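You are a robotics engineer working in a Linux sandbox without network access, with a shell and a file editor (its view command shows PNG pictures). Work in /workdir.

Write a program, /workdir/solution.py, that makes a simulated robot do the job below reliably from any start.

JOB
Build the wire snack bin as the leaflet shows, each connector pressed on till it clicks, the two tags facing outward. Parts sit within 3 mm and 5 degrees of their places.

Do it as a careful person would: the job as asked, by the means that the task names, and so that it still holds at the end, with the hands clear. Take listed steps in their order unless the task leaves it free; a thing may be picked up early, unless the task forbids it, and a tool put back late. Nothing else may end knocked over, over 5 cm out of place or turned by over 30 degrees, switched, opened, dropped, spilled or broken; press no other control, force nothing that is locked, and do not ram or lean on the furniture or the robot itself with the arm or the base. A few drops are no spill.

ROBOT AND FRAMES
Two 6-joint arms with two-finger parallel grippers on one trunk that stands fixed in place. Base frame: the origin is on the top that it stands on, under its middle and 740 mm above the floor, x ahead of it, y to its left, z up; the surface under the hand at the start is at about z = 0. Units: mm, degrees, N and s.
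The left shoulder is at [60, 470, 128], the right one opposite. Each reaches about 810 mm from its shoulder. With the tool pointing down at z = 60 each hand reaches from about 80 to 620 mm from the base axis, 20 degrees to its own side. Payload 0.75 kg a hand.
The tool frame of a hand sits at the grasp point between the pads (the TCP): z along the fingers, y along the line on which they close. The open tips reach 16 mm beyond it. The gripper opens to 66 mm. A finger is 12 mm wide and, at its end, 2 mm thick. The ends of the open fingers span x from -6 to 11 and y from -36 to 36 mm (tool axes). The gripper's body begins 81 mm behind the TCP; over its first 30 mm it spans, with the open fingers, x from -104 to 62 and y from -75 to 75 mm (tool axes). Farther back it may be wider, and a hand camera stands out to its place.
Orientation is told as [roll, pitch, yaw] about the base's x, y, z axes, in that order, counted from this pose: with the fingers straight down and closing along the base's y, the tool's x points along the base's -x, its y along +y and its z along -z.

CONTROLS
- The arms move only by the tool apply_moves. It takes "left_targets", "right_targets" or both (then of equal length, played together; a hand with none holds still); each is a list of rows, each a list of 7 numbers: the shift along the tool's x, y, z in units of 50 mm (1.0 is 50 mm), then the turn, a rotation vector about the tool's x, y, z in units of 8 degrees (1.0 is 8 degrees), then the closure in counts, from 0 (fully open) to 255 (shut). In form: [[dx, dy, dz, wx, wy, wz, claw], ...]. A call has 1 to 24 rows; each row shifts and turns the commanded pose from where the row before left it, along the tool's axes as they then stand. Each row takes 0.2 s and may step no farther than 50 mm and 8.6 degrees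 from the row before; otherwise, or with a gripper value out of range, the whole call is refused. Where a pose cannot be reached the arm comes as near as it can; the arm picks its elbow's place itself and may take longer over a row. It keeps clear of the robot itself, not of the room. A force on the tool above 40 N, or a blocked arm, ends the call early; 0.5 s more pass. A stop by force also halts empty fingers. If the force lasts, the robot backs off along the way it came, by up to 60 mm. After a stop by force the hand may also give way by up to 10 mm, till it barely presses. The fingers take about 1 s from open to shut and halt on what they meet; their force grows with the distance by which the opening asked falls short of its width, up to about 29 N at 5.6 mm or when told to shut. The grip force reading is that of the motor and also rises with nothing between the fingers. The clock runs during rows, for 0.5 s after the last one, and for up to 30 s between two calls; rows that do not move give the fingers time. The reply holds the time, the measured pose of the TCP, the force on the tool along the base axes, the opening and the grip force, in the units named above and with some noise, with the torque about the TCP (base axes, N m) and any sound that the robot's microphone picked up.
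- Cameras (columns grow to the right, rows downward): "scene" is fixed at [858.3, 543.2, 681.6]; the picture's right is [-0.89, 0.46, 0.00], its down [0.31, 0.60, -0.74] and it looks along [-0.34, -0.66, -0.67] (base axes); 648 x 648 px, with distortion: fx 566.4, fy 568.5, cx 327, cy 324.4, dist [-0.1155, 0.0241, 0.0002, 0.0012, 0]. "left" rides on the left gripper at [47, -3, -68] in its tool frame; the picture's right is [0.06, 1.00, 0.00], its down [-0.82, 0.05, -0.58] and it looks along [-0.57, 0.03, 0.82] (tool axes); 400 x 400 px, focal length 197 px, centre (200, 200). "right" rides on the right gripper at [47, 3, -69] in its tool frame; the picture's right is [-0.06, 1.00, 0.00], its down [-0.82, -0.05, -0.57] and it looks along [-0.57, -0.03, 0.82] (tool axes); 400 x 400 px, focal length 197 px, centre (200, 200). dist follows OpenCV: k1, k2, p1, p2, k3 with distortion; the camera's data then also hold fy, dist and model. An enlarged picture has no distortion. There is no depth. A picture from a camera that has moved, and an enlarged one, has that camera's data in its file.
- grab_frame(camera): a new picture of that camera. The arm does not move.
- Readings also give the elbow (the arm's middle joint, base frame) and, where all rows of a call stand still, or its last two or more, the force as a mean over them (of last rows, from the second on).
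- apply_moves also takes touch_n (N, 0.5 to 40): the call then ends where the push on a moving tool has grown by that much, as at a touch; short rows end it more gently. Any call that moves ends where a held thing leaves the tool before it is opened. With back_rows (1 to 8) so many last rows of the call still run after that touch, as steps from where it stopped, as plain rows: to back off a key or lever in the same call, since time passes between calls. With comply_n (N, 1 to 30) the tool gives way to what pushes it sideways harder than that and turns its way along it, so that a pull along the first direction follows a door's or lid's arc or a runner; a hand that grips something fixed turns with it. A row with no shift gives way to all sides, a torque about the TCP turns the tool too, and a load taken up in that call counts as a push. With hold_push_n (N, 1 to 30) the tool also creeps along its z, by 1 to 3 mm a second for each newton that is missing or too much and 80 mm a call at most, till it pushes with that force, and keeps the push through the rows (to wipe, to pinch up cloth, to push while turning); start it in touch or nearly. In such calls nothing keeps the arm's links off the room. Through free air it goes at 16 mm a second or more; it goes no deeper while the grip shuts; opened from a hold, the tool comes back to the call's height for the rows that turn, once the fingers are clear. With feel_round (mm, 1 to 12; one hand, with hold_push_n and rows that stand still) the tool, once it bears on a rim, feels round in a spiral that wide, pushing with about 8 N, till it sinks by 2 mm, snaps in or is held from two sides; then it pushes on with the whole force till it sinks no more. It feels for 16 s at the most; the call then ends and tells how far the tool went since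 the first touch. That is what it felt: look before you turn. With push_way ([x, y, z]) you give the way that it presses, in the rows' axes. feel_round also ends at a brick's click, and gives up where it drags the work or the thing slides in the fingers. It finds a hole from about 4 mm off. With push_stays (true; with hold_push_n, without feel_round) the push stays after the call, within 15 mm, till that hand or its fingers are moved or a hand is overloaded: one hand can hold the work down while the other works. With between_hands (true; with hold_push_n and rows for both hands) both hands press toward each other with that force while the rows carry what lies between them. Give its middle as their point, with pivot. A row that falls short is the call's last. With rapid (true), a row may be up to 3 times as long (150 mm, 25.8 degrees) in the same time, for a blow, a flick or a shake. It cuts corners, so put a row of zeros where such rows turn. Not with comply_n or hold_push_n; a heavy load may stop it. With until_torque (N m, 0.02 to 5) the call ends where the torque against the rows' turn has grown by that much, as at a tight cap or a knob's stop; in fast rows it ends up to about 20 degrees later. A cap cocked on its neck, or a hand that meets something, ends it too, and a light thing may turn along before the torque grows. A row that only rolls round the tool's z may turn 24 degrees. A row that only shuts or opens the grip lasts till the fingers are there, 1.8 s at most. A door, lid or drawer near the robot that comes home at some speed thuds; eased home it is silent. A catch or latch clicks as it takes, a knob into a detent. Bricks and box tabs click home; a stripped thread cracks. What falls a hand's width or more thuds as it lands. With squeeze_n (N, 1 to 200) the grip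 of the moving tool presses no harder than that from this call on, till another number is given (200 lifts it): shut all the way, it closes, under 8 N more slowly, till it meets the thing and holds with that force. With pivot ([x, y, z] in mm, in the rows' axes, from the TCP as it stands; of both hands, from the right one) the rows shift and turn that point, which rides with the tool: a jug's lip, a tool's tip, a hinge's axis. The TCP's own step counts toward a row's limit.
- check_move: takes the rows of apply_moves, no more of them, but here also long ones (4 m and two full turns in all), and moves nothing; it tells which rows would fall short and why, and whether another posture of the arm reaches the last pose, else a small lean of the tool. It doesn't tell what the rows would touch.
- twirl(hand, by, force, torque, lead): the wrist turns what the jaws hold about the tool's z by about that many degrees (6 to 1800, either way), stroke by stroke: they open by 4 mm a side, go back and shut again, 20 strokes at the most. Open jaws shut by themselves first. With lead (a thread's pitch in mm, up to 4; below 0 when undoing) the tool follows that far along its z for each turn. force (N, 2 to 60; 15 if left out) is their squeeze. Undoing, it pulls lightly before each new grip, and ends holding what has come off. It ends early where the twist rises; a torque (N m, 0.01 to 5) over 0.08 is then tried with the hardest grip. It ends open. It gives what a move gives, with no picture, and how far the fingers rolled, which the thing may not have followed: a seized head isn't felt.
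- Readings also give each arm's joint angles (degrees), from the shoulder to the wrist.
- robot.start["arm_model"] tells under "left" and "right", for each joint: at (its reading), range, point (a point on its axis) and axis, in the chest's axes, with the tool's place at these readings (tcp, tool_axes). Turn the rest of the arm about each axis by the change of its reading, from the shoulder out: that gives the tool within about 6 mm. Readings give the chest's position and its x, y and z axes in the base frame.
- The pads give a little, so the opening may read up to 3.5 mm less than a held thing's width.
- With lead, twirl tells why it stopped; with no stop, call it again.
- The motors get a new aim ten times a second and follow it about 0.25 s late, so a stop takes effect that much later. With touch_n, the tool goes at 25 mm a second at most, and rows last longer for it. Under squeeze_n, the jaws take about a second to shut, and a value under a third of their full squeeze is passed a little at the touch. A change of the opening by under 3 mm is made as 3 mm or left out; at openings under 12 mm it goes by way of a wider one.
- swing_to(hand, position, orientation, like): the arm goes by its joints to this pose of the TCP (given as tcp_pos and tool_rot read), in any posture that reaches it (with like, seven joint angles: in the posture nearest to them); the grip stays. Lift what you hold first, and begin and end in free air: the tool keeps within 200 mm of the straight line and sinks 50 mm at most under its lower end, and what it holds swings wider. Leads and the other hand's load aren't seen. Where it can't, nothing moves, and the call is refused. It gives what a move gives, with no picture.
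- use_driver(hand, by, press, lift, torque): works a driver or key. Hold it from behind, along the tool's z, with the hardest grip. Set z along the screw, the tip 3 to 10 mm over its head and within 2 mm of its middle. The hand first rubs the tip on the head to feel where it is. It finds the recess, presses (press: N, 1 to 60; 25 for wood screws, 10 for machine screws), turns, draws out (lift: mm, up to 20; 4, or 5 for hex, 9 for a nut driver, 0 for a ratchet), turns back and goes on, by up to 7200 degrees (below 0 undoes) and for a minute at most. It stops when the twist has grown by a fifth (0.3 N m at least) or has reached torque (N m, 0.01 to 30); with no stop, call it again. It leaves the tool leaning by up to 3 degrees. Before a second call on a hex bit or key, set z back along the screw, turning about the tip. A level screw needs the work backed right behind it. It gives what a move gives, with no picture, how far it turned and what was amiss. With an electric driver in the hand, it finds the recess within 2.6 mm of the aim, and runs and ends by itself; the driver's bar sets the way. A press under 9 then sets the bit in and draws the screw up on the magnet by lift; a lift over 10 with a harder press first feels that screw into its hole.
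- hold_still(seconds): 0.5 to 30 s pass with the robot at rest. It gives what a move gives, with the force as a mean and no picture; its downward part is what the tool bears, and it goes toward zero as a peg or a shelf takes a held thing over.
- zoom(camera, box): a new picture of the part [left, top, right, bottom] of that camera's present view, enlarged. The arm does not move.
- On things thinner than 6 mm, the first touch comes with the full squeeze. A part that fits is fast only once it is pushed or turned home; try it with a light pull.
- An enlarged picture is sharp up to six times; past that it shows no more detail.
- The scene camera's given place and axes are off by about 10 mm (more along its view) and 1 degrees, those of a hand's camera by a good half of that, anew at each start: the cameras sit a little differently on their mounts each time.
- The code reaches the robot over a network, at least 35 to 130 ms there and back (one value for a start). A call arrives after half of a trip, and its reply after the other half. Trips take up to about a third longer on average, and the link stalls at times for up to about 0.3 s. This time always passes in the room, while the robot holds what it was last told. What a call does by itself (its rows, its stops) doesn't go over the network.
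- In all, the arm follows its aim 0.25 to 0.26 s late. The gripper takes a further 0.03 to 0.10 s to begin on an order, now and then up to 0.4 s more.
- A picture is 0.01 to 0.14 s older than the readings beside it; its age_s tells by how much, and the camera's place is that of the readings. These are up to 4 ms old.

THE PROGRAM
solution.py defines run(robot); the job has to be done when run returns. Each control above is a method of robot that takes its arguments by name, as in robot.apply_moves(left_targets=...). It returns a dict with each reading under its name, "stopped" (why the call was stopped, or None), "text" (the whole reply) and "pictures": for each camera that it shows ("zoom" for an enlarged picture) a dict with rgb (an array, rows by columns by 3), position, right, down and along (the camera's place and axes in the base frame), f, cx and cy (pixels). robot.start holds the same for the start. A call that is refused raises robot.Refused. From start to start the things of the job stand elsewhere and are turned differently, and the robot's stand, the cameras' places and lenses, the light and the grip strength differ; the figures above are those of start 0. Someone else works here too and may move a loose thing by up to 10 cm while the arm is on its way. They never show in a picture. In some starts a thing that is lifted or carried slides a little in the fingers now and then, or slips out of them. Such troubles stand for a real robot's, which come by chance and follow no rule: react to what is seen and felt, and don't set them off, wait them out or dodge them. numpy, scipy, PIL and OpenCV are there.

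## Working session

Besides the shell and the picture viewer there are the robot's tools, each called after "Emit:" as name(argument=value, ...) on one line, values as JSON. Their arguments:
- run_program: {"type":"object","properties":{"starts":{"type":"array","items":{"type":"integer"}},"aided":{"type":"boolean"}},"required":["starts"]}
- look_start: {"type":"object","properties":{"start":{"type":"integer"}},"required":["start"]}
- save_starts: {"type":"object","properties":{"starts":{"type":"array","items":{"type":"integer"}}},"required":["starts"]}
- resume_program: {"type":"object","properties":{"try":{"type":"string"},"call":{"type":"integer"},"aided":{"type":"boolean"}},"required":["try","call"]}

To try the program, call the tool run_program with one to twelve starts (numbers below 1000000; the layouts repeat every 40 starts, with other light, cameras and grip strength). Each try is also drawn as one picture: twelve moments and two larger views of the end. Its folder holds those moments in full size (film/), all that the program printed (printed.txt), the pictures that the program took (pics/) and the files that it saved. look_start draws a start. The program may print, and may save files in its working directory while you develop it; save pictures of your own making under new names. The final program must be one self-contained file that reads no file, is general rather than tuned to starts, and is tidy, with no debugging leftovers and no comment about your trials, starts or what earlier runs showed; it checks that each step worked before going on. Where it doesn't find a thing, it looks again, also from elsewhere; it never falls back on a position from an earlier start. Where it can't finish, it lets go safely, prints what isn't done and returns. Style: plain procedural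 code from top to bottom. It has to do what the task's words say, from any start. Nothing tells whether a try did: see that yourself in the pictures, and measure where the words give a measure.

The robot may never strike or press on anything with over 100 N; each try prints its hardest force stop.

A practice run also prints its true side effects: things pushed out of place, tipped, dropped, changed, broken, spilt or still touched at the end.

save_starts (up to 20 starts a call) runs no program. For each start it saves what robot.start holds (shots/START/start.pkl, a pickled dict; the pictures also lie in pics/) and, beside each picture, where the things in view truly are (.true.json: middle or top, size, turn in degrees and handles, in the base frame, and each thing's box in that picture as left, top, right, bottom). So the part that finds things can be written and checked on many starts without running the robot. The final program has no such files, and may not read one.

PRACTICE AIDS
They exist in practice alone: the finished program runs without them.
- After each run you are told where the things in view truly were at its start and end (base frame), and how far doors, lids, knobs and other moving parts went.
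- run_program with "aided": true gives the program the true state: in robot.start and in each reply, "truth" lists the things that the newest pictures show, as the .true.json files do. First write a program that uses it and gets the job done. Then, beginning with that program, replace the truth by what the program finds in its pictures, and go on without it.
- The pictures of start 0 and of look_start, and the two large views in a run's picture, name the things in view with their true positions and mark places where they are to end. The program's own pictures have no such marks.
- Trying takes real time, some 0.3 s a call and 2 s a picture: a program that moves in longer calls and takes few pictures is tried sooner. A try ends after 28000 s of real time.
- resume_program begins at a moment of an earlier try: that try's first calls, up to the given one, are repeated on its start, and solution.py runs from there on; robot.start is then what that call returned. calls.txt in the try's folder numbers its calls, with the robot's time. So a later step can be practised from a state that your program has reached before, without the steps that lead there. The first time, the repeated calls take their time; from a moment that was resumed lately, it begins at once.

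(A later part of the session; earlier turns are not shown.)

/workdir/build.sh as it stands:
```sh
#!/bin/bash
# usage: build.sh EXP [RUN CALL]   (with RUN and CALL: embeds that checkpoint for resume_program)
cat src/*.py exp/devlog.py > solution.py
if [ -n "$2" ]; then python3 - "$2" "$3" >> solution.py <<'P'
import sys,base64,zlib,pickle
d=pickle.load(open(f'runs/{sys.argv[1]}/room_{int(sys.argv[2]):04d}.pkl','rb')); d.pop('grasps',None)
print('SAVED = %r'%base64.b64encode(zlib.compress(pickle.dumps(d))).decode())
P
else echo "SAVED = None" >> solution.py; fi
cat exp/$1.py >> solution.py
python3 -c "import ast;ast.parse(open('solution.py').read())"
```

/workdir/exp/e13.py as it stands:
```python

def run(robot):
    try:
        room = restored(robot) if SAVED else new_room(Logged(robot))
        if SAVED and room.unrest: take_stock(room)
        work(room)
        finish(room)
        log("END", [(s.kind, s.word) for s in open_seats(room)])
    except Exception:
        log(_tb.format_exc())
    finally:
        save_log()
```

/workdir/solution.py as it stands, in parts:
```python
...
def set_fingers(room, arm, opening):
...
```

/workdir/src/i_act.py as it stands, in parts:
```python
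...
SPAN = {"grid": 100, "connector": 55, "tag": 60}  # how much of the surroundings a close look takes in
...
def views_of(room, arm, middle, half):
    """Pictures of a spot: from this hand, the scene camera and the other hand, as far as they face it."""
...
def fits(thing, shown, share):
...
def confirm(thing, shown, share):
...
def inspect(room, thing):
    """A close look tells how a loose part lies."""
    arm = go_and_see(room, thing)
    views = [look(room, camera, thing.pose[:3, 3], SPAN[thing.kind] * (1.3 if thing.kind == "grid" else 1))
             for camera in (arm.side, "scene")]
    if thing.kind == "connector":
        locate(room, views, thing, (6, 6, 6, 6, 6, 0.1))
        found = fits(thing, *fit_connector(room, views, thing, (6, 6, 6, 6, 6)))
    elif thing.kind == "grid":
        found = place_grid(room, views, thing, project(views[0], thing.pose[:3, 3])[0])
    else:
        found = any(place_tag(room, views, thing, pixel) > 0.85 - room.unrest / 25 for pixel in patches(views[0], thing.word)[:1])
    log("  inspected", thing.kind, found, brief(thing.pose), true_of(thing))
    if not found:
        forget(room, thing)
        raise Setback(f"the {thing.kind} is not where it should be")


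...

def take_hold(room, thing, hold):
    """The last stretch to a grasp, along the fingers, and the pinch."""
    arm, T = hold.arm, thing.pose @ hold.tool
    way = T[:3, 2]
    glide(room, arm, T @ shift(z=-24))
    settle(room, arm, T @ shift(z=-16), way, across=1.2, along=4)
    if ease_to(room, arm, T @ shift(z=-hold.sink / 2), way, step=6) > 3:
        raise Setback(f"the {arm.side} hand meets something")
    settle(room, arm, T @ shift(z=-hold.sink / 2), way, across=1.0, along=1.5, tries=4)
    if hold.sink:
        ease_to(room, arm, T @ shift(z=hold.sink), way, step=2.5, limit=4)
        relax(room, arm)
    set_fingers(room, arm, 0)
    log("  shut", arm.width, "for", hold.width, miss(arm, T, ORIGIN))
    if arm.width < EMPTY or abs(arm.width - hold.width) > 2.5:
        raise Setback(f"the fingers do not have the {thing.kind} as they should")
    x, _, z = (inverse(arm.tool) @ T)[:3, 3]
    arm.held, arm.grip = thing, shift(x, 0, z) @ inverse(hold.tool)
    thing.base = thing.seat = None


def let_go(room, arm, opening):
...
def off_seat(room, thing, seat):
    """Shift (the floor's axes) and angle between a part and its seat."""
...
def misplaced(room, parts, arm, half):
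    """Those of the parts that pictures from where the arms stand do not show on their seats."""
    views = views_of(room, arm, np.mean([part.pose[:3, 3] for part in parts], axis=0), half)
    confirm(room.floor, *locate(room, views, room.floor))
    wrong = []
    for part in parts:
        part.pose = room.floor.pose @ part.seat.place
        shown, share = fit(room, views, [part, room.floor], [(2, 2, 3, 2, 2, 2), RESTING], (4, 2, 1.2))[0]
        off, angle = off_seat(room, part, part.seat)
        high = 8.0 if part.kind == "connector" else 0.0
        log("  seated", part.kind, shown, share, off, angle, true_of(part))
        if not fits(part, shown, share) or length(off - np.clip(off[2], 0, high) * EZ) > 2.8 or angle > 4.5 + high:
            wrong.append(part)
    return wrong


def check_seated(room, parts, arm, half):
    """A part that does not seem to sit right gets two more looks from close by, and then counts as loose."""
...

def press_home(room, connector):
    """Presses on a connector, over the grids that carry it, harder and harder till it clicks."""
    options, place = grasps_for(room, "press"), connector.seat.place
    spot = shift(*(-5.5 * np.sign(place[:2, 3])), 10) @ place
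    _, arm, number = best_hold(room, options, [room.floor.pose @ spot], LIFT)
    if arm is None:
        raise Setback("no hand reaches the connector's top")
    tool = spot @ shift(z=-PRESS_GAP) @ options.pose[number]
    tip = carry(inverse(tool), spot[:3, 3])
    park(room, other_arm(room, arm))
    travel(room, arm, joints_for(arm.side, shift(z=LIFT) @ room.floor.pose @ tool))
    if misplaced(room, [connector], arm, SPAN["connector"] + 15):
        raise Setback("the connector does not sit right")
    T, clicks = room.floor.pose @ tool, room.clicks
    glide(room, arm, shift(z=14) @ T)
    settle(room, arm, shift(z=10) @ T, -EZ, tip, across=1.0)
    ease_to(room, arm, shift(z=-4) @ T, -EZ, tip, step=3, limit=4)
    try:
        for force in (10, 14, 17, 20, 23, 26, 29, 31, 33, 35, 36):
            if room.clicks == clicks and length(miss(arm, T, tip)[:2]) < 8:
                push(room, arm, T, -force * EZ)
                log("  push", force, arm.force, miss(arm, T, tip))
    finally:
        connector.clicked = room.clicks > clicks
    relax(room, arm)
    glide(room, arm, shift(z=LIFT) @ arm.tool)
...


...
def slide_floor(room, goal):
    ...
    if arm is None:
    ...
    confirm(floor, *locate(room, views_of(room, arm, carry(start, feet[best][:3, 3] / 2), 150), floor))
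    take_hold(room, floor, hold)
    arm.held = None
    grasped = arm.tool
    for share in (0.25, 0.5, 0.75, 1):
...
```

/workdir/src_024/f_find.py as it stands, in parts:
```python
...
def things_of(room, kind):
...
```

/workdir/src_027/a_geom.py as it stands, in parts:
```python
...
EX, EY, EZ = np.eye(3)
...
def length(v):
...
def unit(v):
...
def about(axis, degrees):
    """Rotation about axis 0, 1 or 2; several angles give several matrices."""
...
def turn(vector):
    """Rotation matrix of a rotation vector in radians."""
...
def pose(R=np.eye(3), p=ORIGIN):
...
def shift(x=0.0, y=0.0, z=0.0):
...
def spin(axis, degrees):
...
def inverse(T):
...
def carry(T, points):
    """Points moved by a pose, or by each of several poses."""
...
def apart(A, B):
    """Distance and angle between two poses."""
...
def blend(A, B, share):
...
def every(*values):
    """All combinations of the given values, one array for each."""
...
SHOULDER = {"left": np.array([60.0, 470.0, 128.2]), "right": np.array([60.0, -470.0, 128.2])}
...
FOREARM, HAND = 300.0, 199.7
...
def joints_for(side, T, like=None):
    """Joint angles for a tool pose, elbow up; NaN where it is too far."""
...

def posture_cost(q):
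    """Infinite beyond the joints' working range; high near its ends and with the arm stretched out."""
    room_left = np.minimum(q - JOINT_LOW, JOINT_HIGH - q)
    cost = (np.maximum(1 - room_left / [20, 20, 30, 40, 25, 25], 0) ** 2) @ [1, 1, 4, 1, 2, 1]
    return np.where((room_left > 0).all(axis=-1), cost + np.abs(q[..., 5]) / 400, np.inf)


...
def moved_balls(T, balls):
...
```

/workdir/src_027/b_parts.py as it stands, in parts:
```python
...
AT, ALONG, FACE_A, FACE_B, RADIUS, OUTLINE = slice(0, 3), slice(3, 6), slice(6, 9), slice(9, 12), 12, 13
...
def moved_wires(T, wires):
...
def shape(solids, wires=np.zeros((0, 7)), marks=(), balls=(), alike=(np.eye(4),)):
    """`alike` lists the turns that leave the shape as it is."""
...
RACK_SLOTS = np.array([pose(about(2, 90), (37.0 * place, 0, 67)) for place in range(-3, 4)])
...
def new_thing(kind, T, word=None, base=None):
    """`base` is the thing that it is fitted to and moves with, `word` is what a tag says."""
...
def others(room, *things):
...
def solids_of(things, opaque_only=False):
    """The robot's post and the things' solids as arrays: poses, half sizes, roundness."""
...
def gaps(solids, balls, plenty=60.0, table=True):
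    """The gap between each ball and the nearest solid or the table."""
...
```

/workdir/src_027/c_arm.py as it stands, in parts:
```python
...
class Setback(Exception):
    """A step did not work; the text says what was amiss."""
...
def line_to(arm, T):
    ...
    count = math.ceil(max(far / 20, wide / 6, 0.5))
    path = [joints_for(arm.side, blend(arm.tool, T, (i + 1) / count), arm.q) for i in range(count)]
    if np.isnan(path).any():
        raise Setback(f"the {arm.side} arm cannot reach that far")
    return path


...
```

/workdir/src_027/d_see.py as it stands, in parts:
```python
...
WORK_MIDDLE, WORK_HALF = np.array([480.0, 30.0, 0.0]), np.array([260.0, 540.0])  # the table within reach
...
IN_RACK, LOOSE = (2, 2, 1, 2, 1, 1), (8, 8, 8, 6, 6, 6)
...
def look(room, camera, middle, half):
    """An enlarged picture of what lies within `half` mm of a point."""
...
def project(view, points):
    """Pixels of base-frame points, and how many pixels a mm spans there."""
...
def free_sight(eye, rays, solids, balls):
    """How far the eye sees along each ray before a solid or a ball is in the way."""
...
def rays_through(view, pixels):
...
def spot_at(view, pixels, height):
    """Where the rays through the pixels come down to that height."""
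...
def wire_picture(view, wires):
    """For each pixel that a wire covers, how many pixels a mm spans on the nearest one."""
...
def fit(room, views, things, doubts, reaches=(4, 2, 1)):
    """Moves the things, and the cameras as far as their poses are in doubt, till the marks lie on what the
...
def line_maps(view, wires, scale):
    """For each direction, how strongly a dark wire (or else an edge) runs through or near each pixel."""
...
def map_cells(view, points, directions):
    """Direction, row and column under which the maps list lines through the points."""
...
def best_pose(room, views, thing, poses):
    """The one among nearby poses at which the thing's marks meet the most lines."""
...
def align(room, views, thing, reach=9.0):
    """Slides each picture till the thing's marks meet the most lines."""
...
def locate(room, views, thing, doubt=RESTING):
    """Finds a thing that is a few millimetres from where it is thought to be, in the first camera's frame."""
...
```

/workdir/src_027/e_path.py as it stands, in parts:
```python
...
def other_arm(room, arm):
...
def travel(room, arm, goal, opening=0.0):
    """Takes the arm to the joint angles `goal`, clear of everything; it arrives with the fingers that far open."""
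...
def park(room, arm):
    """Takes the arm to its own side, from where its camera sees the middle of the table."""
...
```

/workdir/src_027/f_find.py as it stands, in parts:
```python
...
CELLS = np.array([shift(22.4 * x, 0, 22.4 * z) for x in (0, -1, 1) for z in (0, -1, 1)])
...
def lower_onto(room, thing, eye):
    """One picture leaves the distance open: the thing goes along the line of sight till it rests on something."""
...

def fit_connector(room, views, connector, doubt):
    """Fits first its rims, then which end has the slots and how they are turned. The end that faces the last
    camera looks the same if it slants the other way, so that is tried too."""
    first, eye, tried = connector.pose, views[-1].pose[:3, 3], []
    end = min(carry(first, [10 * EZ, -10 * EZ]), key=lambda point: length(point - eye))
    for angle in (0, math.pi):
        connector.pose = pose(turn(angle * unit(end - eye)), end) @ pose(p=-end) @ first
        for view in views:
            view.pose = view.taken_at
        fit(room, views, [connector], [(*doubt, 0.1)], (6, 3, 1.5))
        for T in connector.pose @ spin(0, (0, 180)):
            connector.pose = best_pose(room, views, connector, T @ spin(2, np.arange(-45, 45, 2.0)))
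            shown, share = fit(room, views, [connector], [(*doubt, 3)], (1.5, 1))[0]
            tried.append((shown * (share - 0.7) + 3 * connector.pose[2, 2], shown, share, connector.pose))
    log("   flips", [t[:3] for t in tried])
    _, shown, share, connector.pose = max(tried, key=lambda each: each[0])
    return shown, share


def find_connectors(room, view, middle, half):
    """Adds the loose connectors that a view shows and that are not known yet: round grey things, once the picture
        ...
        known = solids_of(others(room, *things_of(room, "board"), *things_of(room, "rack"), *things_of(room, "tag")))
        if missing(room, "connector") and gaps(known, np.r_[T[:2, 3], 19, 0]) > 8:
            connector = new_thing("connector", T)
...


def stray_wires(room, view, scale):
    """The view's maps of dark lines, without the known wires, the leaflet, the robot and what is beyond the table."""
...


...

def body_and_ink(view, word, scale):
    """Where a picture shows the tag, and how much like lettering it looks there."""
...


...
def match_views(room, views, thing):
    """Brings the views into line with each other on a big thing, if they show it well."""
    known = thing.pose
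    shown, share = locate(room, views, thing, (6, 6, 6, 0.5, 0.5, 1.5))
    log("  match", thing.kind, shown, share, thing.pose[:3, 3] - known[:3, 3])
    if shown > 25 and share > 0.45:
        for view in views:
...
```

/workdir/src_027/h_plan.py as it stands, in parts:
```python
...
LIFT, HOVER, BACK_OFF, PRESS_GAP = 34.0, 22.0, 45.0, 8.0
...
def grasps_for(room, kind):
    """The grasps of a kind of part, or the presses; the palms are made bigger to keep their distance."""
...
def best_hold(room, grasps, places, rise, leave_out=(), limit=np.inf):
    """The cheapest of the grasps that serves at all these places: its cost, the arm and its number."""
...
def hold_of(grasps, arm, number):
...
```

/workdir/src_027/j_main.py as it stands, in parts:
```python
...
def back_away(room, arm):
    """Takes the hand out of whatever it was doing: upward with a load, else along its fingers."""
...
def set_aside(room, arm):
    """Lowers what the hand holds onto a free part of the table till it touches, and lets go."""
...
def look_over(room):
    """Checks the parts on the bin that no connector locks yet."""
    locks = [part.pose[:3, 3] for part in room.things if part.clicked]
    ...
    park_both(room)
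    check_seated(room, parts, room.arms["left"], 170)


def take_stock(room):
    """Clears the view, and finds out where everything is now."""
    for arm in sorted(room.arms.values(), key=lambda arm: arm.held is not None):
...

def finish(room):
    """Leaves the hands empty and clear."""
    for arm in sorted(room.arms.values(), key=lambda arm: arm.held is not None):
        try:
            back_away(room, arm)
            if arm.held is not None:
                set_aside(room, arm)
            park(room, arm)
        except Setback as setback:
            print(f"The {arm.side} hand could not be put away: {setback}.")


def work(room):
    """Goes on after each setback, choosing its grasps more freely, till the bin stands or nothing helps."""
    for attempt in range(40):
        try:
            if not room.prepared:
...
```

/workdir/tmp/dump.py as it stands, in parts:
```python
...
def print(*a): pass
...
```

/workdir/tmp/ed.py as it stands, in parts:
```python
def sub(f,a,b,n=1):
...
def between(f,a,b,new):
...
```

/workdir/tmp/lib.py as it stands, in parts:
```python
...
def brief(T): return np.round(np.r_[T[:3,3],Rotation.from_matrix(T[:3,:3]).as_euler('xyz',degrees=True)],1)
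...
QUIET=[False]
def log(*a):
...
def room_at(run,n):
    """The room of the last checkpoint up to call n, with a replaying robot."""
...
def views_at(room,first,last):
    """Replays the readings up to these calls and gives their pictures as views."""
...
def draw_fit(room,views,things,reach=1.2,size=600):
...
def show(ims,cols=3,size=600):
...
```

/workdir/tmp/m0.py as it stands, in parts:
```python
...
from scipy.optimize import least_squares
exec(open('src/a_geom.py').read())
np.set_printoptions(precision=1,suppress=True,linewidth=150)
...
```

```bash
cd /workdir && cat tmp/v1.py; python3 tmp/v1.py 027_start10 922 925 420; sed -n 60,90p tmp/lib.py; cat tmp/t6.py
```

```text
exec(open('tmp/lib.py').read())
run=sys.argv[1]; L,files=load_run('runs/'+run)
ims=[cv2.imread(files[i]) for i in files if int(sys.argv[2])<=i<=int(sys.argv[3])]
print([(i,L[i][1].get('camera')) for i in files if int(sys.argv[2])<=i<=int(sys.argv[3])])
show(ims,3,int(sys.argv[4]) if len(sys.argv)>4 else 500)
[(924, 'left'), (925, 'scene')]
    for i in range(R.at+1,last+1):
        name,k,r=R.L[i]
        if name=='zoom':
            if i>=first: R.at=i-1; out.append(new_view(room,k['camera'],R.zoom()['pictures']['zoom']))
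        elif 'left_tcp_pos' in r: take_in(room,r)
    R.at=last; return out
def draw_fit(room,views,things,reach=1.2,size=600):
    ims=[]; S=observe(room,views,things,[marks_of(room,t,things) for t in things],reach)
    for v,view in enumerate(views):
        k=size/view.size; im=cv2.resize(np.clip(view.rgb[:,:,::-1],0,255).astype(np.uint8),(size,size),interpolation=cv2.INTER_CUBIC)
        for s in S:
            if s.view==v:
                px,sc=project(view,carry(things[s.thing].pose,s.points)); err=((s.found-px)*s.across).sum(1); ok=s.counts&(np.abs(err)<np.maximum(.55*sc,.7))
                for p,o in zip(px,ok): cv2.circle(im,tuple((((p+.5)*k-.5)*16).astype(int)),24,(0,255,0) if o else (0,0,255),-1,cv2.LINE_AA,4)
        ims.append(im)
    return ims
def show(ims,cols=3,size=600):
    os.path.exists('tmp/a.png') and os.remove('tmp/a.png'); mont(ims,cols,size)
exec(open('tmp/lib.py').read()); QUIET[0]=len(sys.argv)>2
for RUN in sorted(glob.glob('runs/'+sys.argv[1]+'*')):
    RUN=RUN[5:]; n=[int(l[1:l.index('|')]) for l in open(f'runs/{RUN}/log.txt') if 'CHECKPOINT calibrated' in l]
    if not n or n[0]<20: continue
    n=n[0]; room=room_at(RUN,n); R=room.robot
    ks=[k for k in range(n,0,-1) if R.L[k][0]!='zoom']; k=ks[0]+1
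    old=things_of(room,'connector'); room.things=[t for t in room.things if t.kind not in('connector','tag')]
    R.at=k-1; view=new_view(room,'scene',R.zoom()['pictures']['zoom']); t0=time.time()
    _m=missing
    def missing(room,kind): return True
    find_connectors(room,view,things_of(room,'board')[0].pose[:3,3],210); missing=_m
    new=things_of(room,'connector')
    print(RUN,len(new),'%.1fs'%(time.time()-t0),[(round(min(length(c.pose[:3,3]-o.pose[:3,3]) for o in old)),round(c.pose[2,2],1)) for c in new])
    ims=globals().get('ims',[]); ims.append(draw(room,view,new,2))
show(ims[:6],3,600)
```

View /workdir/tmp/a.png

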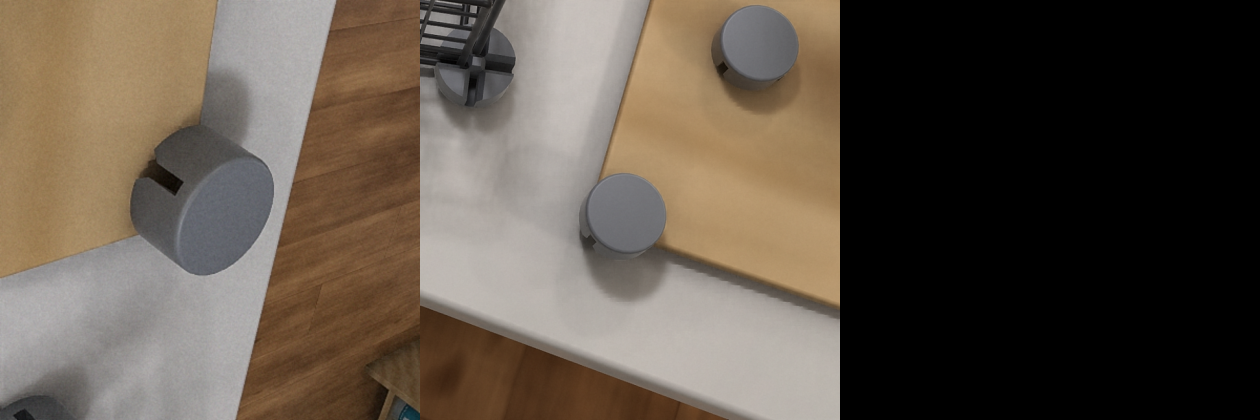

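```bash
cd /workdir && grep "plan\|calibrated \[" runs/027_start0/log.txt | head -8 | cut -c1-330;  grep -h "travel.*goal" runs/027_start0/log.txt | sed -n 36,50p | cut -c1-170; grep -h "^\[.*\] plan " runs/027_*/log.txt | awk '{print $3, int($5+0.5)}' | sort | uniq -c | paste -sd' '
```

```text
[66|178|16] calibrated [3.5, 27.5, 0.2, -0.1, 0.4, -0.6, -1.6, 0.1, 1.8, 6.4, 0.4, 2.2, -0.4, -0.1, -0.2, 0.1, -0.0, -0.0, 1.7, -3.3, 3.4, 6.4, -3.3, -5.4, 0.2, 0.0, 0.1]
[74|427|73] plan grid cost 2.26 of 9 [[420.9, -346.1, 67.3, 0.2, -0.1, 88.1], ['right', 445, [-48.6, 0.0, 14.4, 180.0, -60.0, 0.0]], [562.4, -165.0, 63.1, 12.0, 89.9, -99.1]]
[89|463|74] plan grid cost 1.14 of 8 [['right', 445, [-47.1, 0.0, 13.6, 180.0, -60.0, 0.0]], [562.4, -165.0, 63.1, 12.0, 89.9, -99.1]]
[135|530|78] plan grid cost 5.83 of 9 [[457.7, -348.9, 67.9, -0.1, 0.0, 88.1], ['right', 1, [-39.2, 0.0, 46.2, 180.0, -60.0, 0.0]], [605.9, -47.4, 62.7, 129.2, 89.9, 18.2]]
[149|548|79] plan grid cost 3.99 of 8 [['right', 1, [-38.9, 0.0, 46.7, 180.0, -60.0, 0.0]], [605.9, -47.4, 62.7, 129.2, 89.9, 18.2]]
      7 connector 0      39 connector 1      46 connector 2      15 connector 3       9 connector 4       4 connector 5       4 connector 6       4 connector 7       3 connector 8      58 grid 1      26 grid 2      53 grid 3      37 grid 4      13 grid 5       8 grid 6      11 tag 1       1 tag 11      13 tag 2       4 tag 3       6 tag 4       3 tag 5       5 tag 6       3 tag 7       2 tag 8       5 tag 9
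```

```bash
cd /workdir && cat tmp/ed.py && cat > tmp/e1.py <<'E'
exec(open('tmp/ed.py').read())
sub('a_geom.py','''    cost = (np.maximum(1 - room_left / [20, 20, 30, 40, 25, 25], 0) ** 2) @ [1, 1, 4, 1, 2, 1]
''','''    cost = (np.maximum(1 - room_left / [20, 20, 30, 40, 25, 25], 0) ** 2) @ [1, 1, 4, 1, 2, 1]
    cost += (np.maximum(58 - q[..., 2], 0) / 11) ** 2
''')
sub('a_geom.py','''def posture_cost(q):''','''def within_reach(side, T):
    """The tool pose, drawn in toward the shoulder if it would stretch the arm out."""
    w = T[:3, 3] - HAND * T[:3, 2] - SHOULDER[side]
    return pose(p=-unit(w) * max(length(w) - 597, 0)) @ T


def posture_cost(q):''')
sub('c_arm.py','''    path = [joints_for(arm.side, blend(arm.tool, T, (i + 1) / count), arm.q) for i in range(count)]
    if np.isnan(path).any():
        raise Setback(f"the {arm.side} arm cannot reach that far")
    return path
''','''    return [joints_for(arm.side, within_reach(arm.side, blend(arm.tool, T, (i + 1) / count)), arm.q) for i in range(count)]
''')
between('f_find.py','def fit_connector(','def find_connectors(','''def fit_connector(room, views, connector, doubt):
    """Fits first its rims, then which end has the slots and how they are turned. The end that faces the last
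    camera looks the same if it slants the other way, so that is tried too, and so is standing level."""
    first, eye, tried = connector.pose, views[-1].pose[:3, 3], []
    end = min(carry(first, [10 * EZ, -10 * EZ]), key=lambda point: length(point - eye))
    mirrored = pose(turn(math.pi * unit(end - eye)), end) @ pose(p=-end) @ first
    for connector.pose in (first, mirrored, pose(p=end - 10 * EZ)):
        for view in views:
            view.pose = view.taken_at
        fit(room, views, [connector], [(*doubt, 0.1)], (6, 3, 1.5))
        for T in connector.pose @ spin(0, (0, 180)):
            connector.pose = best_pose(room, views, connector, T @ spin(2, np.arange(-45, 45, 2.0)))
            shown, share = fit(room, views, [connector], [(*doubt, 3)], (1.5, 1))[0]
            tried.append((shown * (share - 0.7) + 3 * connector.pose[2, 2], shown, share, connector.pose))
    log("   flips", [t[:3] for t in tried])
    _, shown, share, connector.pose = max(tried, key=lambda each: each[0])
    return shown, share


''')
sub('f_find.py','''gaps(known, np.r_[T[:2, 3], 19, 0]) > 8:''','''gaps(known, np.r_[T[:2, 3], 10, 0], table=False) > 8:''')
E
python3 tmp/e1.py && cat > tmp/t10.py <<'E'
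exec(open('tmp/lib.py').read())
room=room_at('027_start10',921); views=views_at(room,924,925)
c=min(things_of(room,'connector'),key=lambda t:length(t.pose[:3,3]-[660,289,20])); print(brief(c.pose))
locate(room, views, c, (6, 6, 6, 6, 6, 0.1)); print(brief(c.pose))
print(fit_connector(room,views,c,(6,6,6,6,6)),brief(c.pose))
show(draw_fit(room,views,[c]),2,450)
E
python3 tmp/t10.py; python3 tmp/t6.py 027 q | cut -c1-150
```

```text
def sub(f,a,b,n=1):
    f='/workdir/src/'+f; s=open(f).read(); assert s.count(a)>=1,(f,a); open(f,'w').write(s.replace(a,b) if n==0 else s.replace(a,b,n))
def between(f,a,b,new):
    f='/workdir/src/'+f; s=open(f).read(); i=s.index(a); j=s.index(b,i) if b else len(s); open(f,'w').write(s[:i]+new+s[j:])
[659.8 288.6  24.   24.3 -16.4  97.6]
[663.7 286.4  28.5  24.2 -18.7  96.5]
   flips [[-26.39, 130, 0.48], [-61.42, 144, 0.29], [-34.7, 141, 0.43], [-84.5, 195, 0.28], [-34.7, 141, 0.43], [-83.09, 193, 0.28]]
(130, np.float64(0.47692307692307695)) [663.2 286.9  29.2  16.5 -25.  117.9]
027_start0 0 8.3s []
027_start1 0 9.8s []
027_start10 0 8.0s []
027_start11 6 7.1s [(3, np.float64(1.0)), (2, np.float64(1.0)), (3, np.float64(1.0)), (3, np.float64(1.0)), (0, np.float64(0.9)), (3, np.float64(1.0))
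027_start12 6 7.6s [(6, np.float64(1.0)), (4, np.float64(1.0)), (5, np.float64(1.0)), (6, np.float64(1.0)), (4, np.float64(1.0)), (5, np.float64(1.0))
027_start13 6 7.2s [(10, np.float64(1.0)), (8, np.float64(1.0)), (9, np.float64(1.0)), (8, np.float64(1.0)), (8, np.float64(1.0)), (1, np.float64(0.9)
027_start2 6 6.9s [(0, np.float64(1.0)), (0, np.float64(0.9)), (0, np.float64(1.0)), (0, np.float64(1.0)), (0, np.float64(1.0)), (0, np.float64(1.0))]
027_start3 6 7.4s [(2, np.float64(1.0)), (1, np.float64(1.0)), (3, np.float64(1.0)), (5, np.float64(0.9)), (1, np.float64(0.9)), (0, np.float64(1.0))]
027_start4 0 6.8s []
027_start5 6 6.7s [(5, np.float64(1.0)), (3, np.float64(1.0)), (5, np.float64(1.0)), (4, np.float64(1.0)), (3, np.float64(1.0)), (4, np.float64(1.0))]
027_start8 6 6.7s [(0, np.float64(1.0)), (0, np.float64(1.0)), (0, np.float64(1.0)), (0, np.float64(1.0)), (1, np.float64(1.0)), (4, np.float64(0.9))]
027_start9 0 10.2s []
```

```bash
cd /workdir && cat > tmp/t10.py <<'E'
exec(open('tmp/lib.py').read())
room=room_at('027_start10',921); views=views_at(room,924,925)
c=min(things_of(room,'connector'),key=lambda t:length(t.pose[:3,3]-[660,289,20])); print(brief(c.pose))
print([ (t['name'],t['centre'],t['yaw'],t['tilt']) for t in room.robot.L[925][2]['truth']])
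c.pose=pose(about(2,-34),(663,287,19))
print(locate(room, views, c, (6, 6, 6, 1, 1, 0.1))); print(brief(c.pose))
ims=draw_fit(room,views,[c])
print(fit_connector(room,views,c,(6,6,6,6,6)),brief(c.pose))
show(ims+draw_fit(room,views,[c]),4,400)
E
python3 tmp/t10.py
```

```text
[659.8 288.6  24.   24.3 -16.4  97.6]
[('wire bin floor', [507.0, 117.0, 10.0], 11.0, 0), ('wire grid', [556.0, 190.0, 63.0], -68.0, 90), ('wire grid', [434.0, 166.0, 63.0], -68.0, 90), ('wire grid', [630.0, 141.0, 63.0], 101.0, 0), ('wire grid', [507.0, 117.0, 63.0], -79.0, 180), ('wire grid', [385.0, 92.0, 63.0], -68.0, 90), ('wire grid', [581.0, 67.0, 63.0], 101.0, 90), ('wire grid', [458.0, 43.0, 63.0], -79.0, 90), ('sweet tag', [432.0, 369.0, 30.0], 21.0, 3), ('salty tag', [437.0, 314.0, 36.0], 91.0, 0), ('slotted connector', [662.0, 286.0, 19.0], -34.0, 0), ('slotted connector', [642.0, 80.0, 116.0], 12.0, 0), ('slotted connector', [567.0, 321.0, 19.0], 141.0, 0), ('slotted connector', [397.0, 31.0, 116.0], 101.0, 0), ('slotted connector', [494.0, 285.0, 19.0], 151.0, 0), ('slotted connector', [520.0, 55.0, 116.0], 11.0, 0)]
(132, np.float64(0.9393939393939394))
[663.  286.7  17.8  -0.1  -0.7 -34. ]
   flips [[30.6, 132, 0.91], [-36.8, 164, 0.49], [31.6, 132, 0.92], [-35.8, 164, 0.5], [31.6, 132, 0.92], [-37.8, 164, 0.49]]
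(132, np.float64(0.9166666666666666)) [663.2 286.6  17.6   0.    0.7 147.1]
```

View /workdir/tmp/a.png

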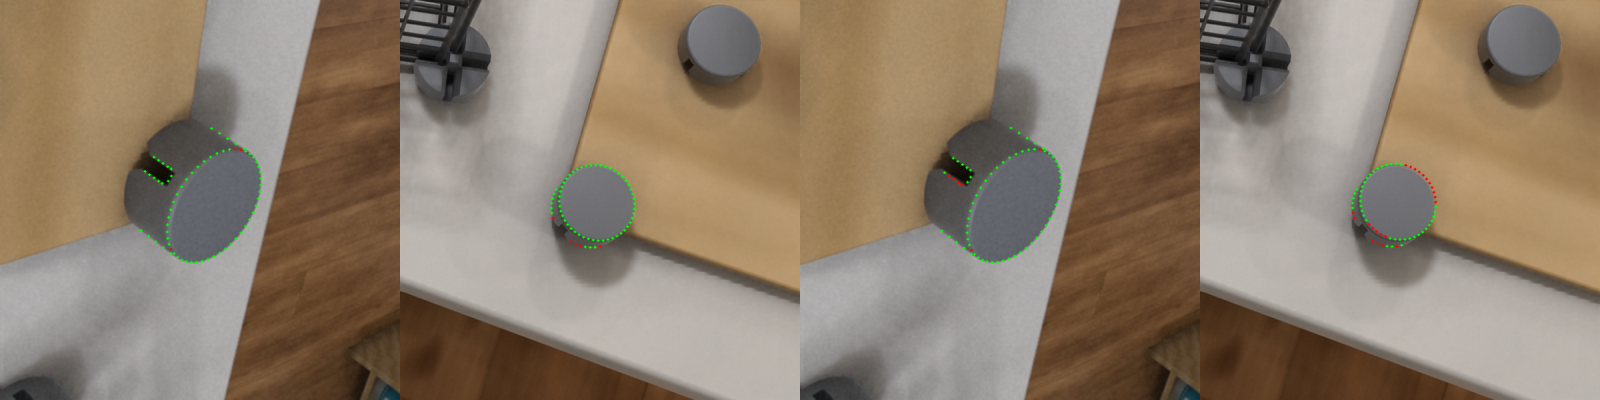

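```bash
cd /workdir && cat > tmp/e1.py <<'E'
exec(open('tmp/ed.py').read())
sub('f_find.py','''            view.pose = view.taken_at
        fit(room, views, [connector], [(*doubt, 0.1)], (6, 3, 1.5))
''','''            view.pose = view.taken_at
        lower_onto(room, connector, eye)
        align(room, views[:-1], connector)
        fit(room, views, [connector], [(*doubt, 0.1)], (6, 3, 1.5))
''')
sub('i_act.py','''        locate(room, views, thing, (6, 6, 6, 6, 6, 0.1))
        found = fits(''','''        found = fits(''')
E
python3 tmp/e1.py; cat > tmp/t10.py <<'E'
# replay of all connector inspections
exec(open('tmp/lib.py').read()); QUIET[0]=True
for RUN in sorted(glob.glob('runs/'+sys.argv[1]+'*')):
    RUN=RUN[5:]; out=[]
    for l in open(f'runs/{RUN}/log.txt'):
        if 'inspected connector' in l:
            n=int(l[1:l.index('|')]); room=room_at(RUN,n-3)
            if room.robot.L[n-1][0]!='zoom': continue
            views=views_at(room,n-1,n); got=np.array(eval(l[l.index('[',l.index('inspected')):l.index(']',l.index('inspected'))+1]))
            c=min([t for t in things_of(room,'connector')],key=lambda t:length(t.pose[:3,3]-got[:3]))
            if length(c.pose[:3,3]-got[:3])>25: continue
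            ts=[t for t in room.robot.L[n][2]['truth'] if 'connector' in t['name']]; t=min(ts,key=lambda t:length(t['centre']-got[:3]))
            shown,share=fit_connector(room,views,c,(6,6,6,6,6))
            out.append('%.2f/%d/%d/%.0f'%(share,np.degrees(np.arccos(c.pose[2,2])),t['tilt'],length(c.pose[:3,3]-t['centre'])))
    print(RUN,' '.join(out),flush=True)
E
python3 tmp/t10.py 027
```

```text
027_start0 
027_start1 0.97/0/0/3 0.95/23/24/3 0.97/0/0/3 0.73/27/25/4 0.96/22/22/3 0.92/0/0/3
027_start10 0.99/0/0/1 0.96/21/22/3 0.95/1/0/1 0.94/0/0/2 0.95/0/0/1 0.95/0/0/1 0.69/90/0/131 0.53/104/0/108 0.75/89/0/116 0.74/85/0/124 0.41/9/0/122 0.74/92/0/117 0.95/0/0/1
027_start11 0.98/0/0/1 0.97/0/0/2 0.97/0/0/1 0.98/0/0/2 0.99/19/21/3 0.86/21/22/4
027_start12 0.97/0/0/4 0.96/0/0/4 0.98/0/0/4 0.95/0/0/4 0.95/0/0/4 0.96/0/0/4
027_start13 0.91/21/23/11 0.98/0/0/12 0.96/0/0/8 0.99/0/0/10 0.98/0/0/8 0.97/0/0/9
027_start2 0.95/1/0/4 0.92/0/0/3 0.16/24/0/54 0.99/0/0/2 0.97/0/0/3 0.95/23/24/4
027_start3 0.91/0/0/6 0.94/0/0/6 0.94/0/0/6 0.95/1/0/8 0.90/20/22/7 0.93/23/24/10
027_start4 0.98/0/0/3 0.91/0/0/3 0.91/0/0/3 0.91/1/0/3 1.00/1/0/3
027_start5 
027_start8 0.95/0/0/9
027_start9 0.03/2/23/69 0.83/20/22/4 0.95/0/0/3 0.96/0/0/3 0.97/0/0/3 0.91/0/0/2
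```

```bash
cd /workdir && cat > tmp/e1.py <<'E'
exec(open('tmp/ed.py').read())
between('f_find.py','def stray_wires(','def body_and_ink(','''def stray_wires(room, view, scale, grid):
    """The view's maps of dark lines, without the wires of other things, the leaflet, the robot and what is
    beyond the table."""
    pixels = np.stack(np.meshgrid(*[np.linspace(0, view.size - 1, 80)] * 2), axis=-1)
    rays = rays_through(view, pixels).reshape(-1, 3)
    free = np.isinf(free_sight(view.pose[:3, 3], rays, solids_of(things_of(room, "leaflet")), view.robot)).reshape(80, 80)
    free &= (np.abs(spot_at(view, pixels, 0) - WORK_MIDDLE)[..., :2] < WORK_HALF + 40).all(axis=-1)
    known = wire_picture(view, np.vstack([moved_wires(thing.pose, thing.shape.wires) for thing in others(room, grid)]))
    known = cv2.dilate(known, np.ones((int(5 * scale) | 1,) * 2, np.uint8)) > 0
    free = cv2.resize(free.astype(np.float32), (view.size, view.size)) > 0.99
    return line_maps(view, True, scale).astype(np.float32) * (free & ~known)


def grid_guesses(room, view, grid, pixel):
    """The likeliest ways in which a fallen grid lies or leans whose middle the view shows near that pixel."""
    marks, guesses = grid.shape.marks[1::3], []
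    R = np.vstack([Rotation.from_quat(room.chance.normal(size=(7000, 4))).as_matrix(),
                   about(2, np.arange(0, 90, 2)) @ about(0, 90)])
    poses = pose(R, spot_at(view, pixel, 8 + 56 * (np.abs(R[:, 2, 0]) + np.abs(R[:, 2, 2]))))
    scale = project(view, spot_at(view, pixel, 40))[1]
    maps = np.pad(stray_wires(room, view, scale, grid), ((0, 0), (150, 150), (150, 150)))
    ways, rows, columns = map_cells(view, carry(poses, marks[:, AT]), marks[:, ALONG] @ np.swapaxes(R, 1, 2))
    cells = np.ravel_multi_index((ways, rows + 150, columns + 150), maps.shape)
    slides = np.round(scale * np.stack(every(*[np.arange(-20, 21, 2.5)] * 2), axis=1)).astype(int)
    scores = np.array([maps.take(cells + right + down * maps.shape[2]).sum(axis=1) for right, down in slides])
    poses[:, :3, 3] = spot_at(view, pixel + slides[scores.argmax(axis=0)], poses[:, 2, 3])
    scores = scores.max(axis=0)
    for _ in range(6):
        guesses.append(poses[np.argmax(scores)])
        scores[np.min([apart(T, poses)[1] for T in guesses[-1] @ grid.shape.alike], axis=0) < 12] = -np.inf
    return guesses


def place_grid(room, views, grid, guesses):
    """Fits a fallen grid from each of the guesses; the views after the first tell how far away it is."""
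    tried, eye = [], views[0].pose[:3, 3]
    for grid.pose in guesses:
        for view in views:
            view.pose = view.taken_at
        for _ in range(2):
            fit(room, views[:1], [grid], [(12, 12, 12, 6, 6, 6)], (4, 2))
            grid.pose = best_pose(room, views[:1], grid, grid.pose @ CELLS)
        if len(views) > 1:
            sight = np.outer(np.arange(-60, 61, 2), unit(grid.pose[:3, 3] - eye))
            slides = sight[:, None] + np.outer((-5, -2.5, 0, 2.5, 5), unit(np.cross(sight[0], grid.pose[:3, 3] - views[1].pose[:3, 3])))
            grid.pose = best_pose(room, views[1:], grid, pose(p=slides.reshape(-1, 3)) @ grid.pose)
            align(room, views, grid)
        shown, share = fit(room, views, [grid], [LOOSE], (4, 2, 1.2))[0]
        sunk = max(-moved_balls(grid.pose, grid.shape.balls)[:, 2].min() - 10, 0)
        tried.append((shown * (share - 0.6) - sunk, shown, share, grid.pose))
    log("grid?", [(*t[:3], brief(t[3])) for t in sorted(tried, key=lambda t: -t[0])[:3]])
    _, shown, share, grid.pose = max(tried, key=lambda each: each[0])
    return shown > 60 and share > 0.75


def find_grid(room, view):
    """Adds a grid that has slipped into the rack or onto a seat, or one that lies where the view shows unknown wires."""
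    grid = new_thing("grid", np.eye(4))
    places = [(slot, room.rack, None) for slot in room.rack.pose @ RACK_SLOTS]
    places += [(room.floor.pose @ seat.place, room.floor, seat) for seat in room.seats if seat.kind == "grid"]
    for grid.pose, base, seat in places:
        if min(apart(grid.pose, each.pose)[0] for each in things_of(room, "grid")) > 20:
            shown, share = fit(room, [view], [grid], [IN_RACK], (3, 1.5))[0]
            if shown > 25 and share > 0.8:
                grid.base, grid.seat = base, seat
                return room.things.append(grid)
    scale = project(view, spot_at(view, view.centre, 0))[1]
    stray = stray_wires(room, view, scale, grid).max(axis=0) > 0.15
    wiry = cv2.GaussianBlur(stray.astype(np.float32), (0, 0), 25 * scale)
    for _ in range(2):
        _, most, _, pixel = cv2.minMaxLoc(wiry)
        cv2.circle(wiry, pixel, int(60 * scale), 0, -1)
        log("wiry", most, spot_at(view, np.array(pixel), 30))
        if most > 0.04:
            spot = spot_at(view, np.array(pixel), 30)
            close = look(room, view.camera, spot, 130)
            if place_grid(room, [close], grid, grid_guesses(room, close, grid, project(close, spot)[0])):
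                return room.things.append(grid)


''')
sub('i_act.py','''        found = place_grid(room, views, thing, project(views[0], thing.pose[:3, 3])[0])
''','''        known = thing.pose
        found = any(place_grid(room, pair, thing, [known] + grid_guesses(room, pair[0], thing, project(pair[0], known[:3, 3])[0]))
                    for pair in (views[::-1], views))
''')
sub('i_act.py','''        high = 8.0 if part.kind == "connector" else 0.0
''','''        high, aside = (8.0, 2.8) if part.kind == "connector" else (0.0, 3.8 if part.kind == "grid" else 2.8)
''')
sub('i_act.py','''or length(off - np.clip(off[2], 0, high) * EZ) > 2.8 or angle > 4.5 + high:''','''or length(off[:2]) > aside or off[2] > 2.8 + high or angle > 4.5 + high:''')
sub('i_act.py','''def press_home(room, connector):''','''def straighten(room, grid):
    """A grid may lean in its slots so far that no connector goes over it; a pinch sets it upright."""
    grasps, seat = SimpleNamespace(**vars(grasps_for(room, "grid"))), grid.seat
    grasps.cost = np.where(grasps.sink > 0, np.inf, grasps.cost)
    _, arm, number = best_hold(room, grasps, [room.floor.pose @ seat.place], 0, [grid])
    if arm is not None:
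        hold = hold_of(grasps, arm, number)
        log("STEP straighten", arm.side, brief(hold.tool))
        park(room, other_arm(room, arm))
        travel(room, arm, joints_for(arm.side, room.floor.pose @ seat.place @ hold.tool @ shift(z=-BACK_OFF)), hold.opening)
        confirm(room.floor, *locate(room, views_of(room, arm, grid.pose[:3, 3], SPAN["grid"] + 15), room.floor))
        grid.pose = room.floor.pose @ seat.place
        pinch(room, grid, hold)
        let_go(room, arm, hold.opening)
        check_seated(room, [grid], arm, SPAN["grid"] + 15)


def press_home(room, connector):''')
sub('i_act.py','''def take_hold(room, thing, hold):
    """The last stretch to a grasp, along the fingers, and the pinch."""''','''def pinch(room, thing, hold):
    """The last stretch to a grasp, along the fingers; then they shut."""''')
sub('i_act.py','''    x, _, z = (inverse(arm.tool) @ T)[:3, 3]
    arm.held, arm.grip = thing, shift(x, 0, z) @ inverse(hold.tool)
''','''

def take_hold(room, thing, hold):
    pinch(room, thing, hold)
    x, _, z = (inverse(hold.arm.tool) @ thing.pose @ hold.tool)[:3, 3]
    hold.arm.held, hold.arm.grip = thing, shift(x, 0, z) @ inverse(hold.tool)
''')
sub('i_act.py','''    arm, T = hold.arm, thing.pose @ hold.tool
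    way = T[:3, 2]
''','''    arm, T = hold.arm, thing.pose @ hold.tool
    way = T[:3, 2]
''')
sub('i_act.py','''    take_hold(room, floor, hold)
    arm.held = None
''','''    pinch(room, floor, hold)
''')
sub('j_main.py','''    """Checks the parts on the bin that no connector locks yet."""''','''    """Checks the parts on the bin that no connector locks yet, and sets leaning grids upright."""''')
sub('j_main.py','''    check_seated(room, parts, room.arms["left"], 170)
''','''    check_seated(room, parts, room.arms["left"], 170)
    for part in 3 * parts:
        if part.kind == "grid" and off_seat(room, part, part.seat)[1] > 1.3:
            straighten(room, part)
''')
between('j_main.py','def finish(room):','def work(room):','''def finish(room):
    """Leaves the hands empty and clear."""
    for arm in sorted(room.arms.values(), key=lambda arm: arm.held is not None):
        for _ in range(4):
            try:
                back_away(room, arm)
                if arm.held is not None:
                    set_aside(room, arm)
                park(room, arm)
                break
            except Setback as setback:
                print(f"Setback: {setback}.")
                room.unrest += 1


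''')
E
python3 tmp/e1.py; grep -n "def take_hold" -A8 src/i_act.py; cat > tmp/t11.py <<'E'
exec(open('tmp/lib.py').read())
RUN=sys.argv[1]
for l in [l for l in open(f'runs/{RUN}/log.txt') if 'inspected grid' in l][:int(sys.argv[2])]:
    n=int(l[1:l.index('|')]); room=room_at(RUN,n+30 if len(sys.argv)>3 else n-3)
    prev=[m for m in open(f'runs/{RUN}/log.txt') if 'grid?' in m and int(m[1:m.index('|')])<n]
    room=room_at(RUN,n-3); views=views_at(room,n-1,n)
    b=eval(prev[-1][prev[-1].index('[[')+0:])[0][3]; g=new_thing('grid',pose(Rotation.from_euler('xyz',b[3:],degrees=True).as_matrix(),b[:3])); room.things.append(g)
    known=g.pose; print(n,b); t0=time.time()
    print(any(place_grid(room, pair, g, [known] + grid_guesses(room, pair[0], g, project(pair[0], known[:3, 3])[0])) for pair in (views[::-1], views)), time.time()-t0)
show(draw_fit(room,views,[g]),2,500)
E
python3 tmp/t11.py 027_start5 4 | cut -c1-250
```

```text
152:def take_hold(room, thing, hold):
153-    pinch(room, thing, hold)
154-    x, _, z = (inverse(hold.arm.tool) @ thing.pose @ hold.tool)[:3, 3]
155-    hold.arm.held, hold.arm.grip = thing, shift(x, 0, z) @ inverse(hold.tool)
156-    thing.base = thing.seat = None
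157-
158-
159-def let_go(room, arm, opening):
160-    relax(room, arm)
273 [429.6, -285.9, 21.3, 89.8, 12.7, 100.6]
grid? [[100.8, 262, 0.98, [430.4, -285.3, 23.3, 89.6, 12.6, 100.6]], [100.8, 262, 0.98, [430.4, -285.3, 23.3, -89.6, -12.6, -79.4]], [-23.8, 58, 0.19, [441.8, -272.2, 61.8, 5.4, -14.7, 6.9]]]
True 1.5291228294372559
298 [429.7, -285.9, 21.6, -77.3, 0.1, -169.3]
grid? [[113.0, 290, 0.99, [430.5, -285.4, 23.6, -77.5, 0.4, -169.3]], [113.0, 290, 0.99, [430.5, -285.4, 23.6, 102.5, 0.4, -169.3]], [113.0, 290, 0.99, [430.5, -285.4, 23.6, -102.5, -0.4, 10.7]]]
True 1.4657602310180664
323 [429.7, -285.9, 21.5, -89.9, -12.7, -79.4]
grid? [[127.6, 334, 0.98, [430.3, -285.3, 23.0, -89.6, -12.6, -79.4]], [127.6, 334, 0.98, [430.3, -285.3, 23.0, -90.4, 12.6, 100.6]], [-49.43, 119, 0.55, [419.3, -286.3, -4.1, 137.7, -9.2, 91.1]]]
True 1.4837729930877686
348 [429.7, -285.9, 21.8, -89.8, -12.7, -79.4]
grid? [[111.8, 292, 0.98, [429.9, -285.3, 22.8, -89.8, -12.5, -79.4]], [111.8, 292, 0.98, [429.9, -285.3, 22.8, 77.5, -0.2, 10.6]], [111.8, 292, 0.98, [429.9, -285.3, 22.8, -89.8, -12.5, -79.4]]]
True 1.830944538116455
```

```bash
cd /workdir && cat > exp/e14.py <<'E'

import sys as _sys
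_follow = follow
CHAOS = dict(grid=0.17, connector=0.2, tag=0.25)
def follow(room, arm, path, keep=1.0, rest=1):
    if not hasattr(room, 'dice'):
        room.dice = np.random.default_rng(int(1000 * abs(room.robot.start['left_tcp_pos'][0])) + 1)
    if arm.held is not None and len(path) and _sys._getframe(1).f_code.co_name == 'travel' and room.dice.random() < CHAOS[arm.held.kind]:
        full = np.array([arm.q] + list(path)); w = np.abs(np.diff(full, axis=0)).max(axis=1)
        k = room.dice.choice(len(w), p=w / w.sum())
        _follow(room, arm, list(full[1:k + 1]) + [full[k] + room.dice.random() * (full[k + 1] - full[k])], 0, 1)
        log('CHAOS', arm.held.kind, brief(arm.held.pose))
        set_fingers(room, arm, min(arm.width + 25, 66)); set_fingers(room, arm, 0)
        raise Setback('dropped on purpose')
    return _follow(room, arm, path, keep, rest)
E
cat exp/e13.py >> exp/e14.py; ./build.sh e14 && python3 tmp/undef.py solution.py; cp -r src src_028
```

```text
unused ['_os', 'run']
```

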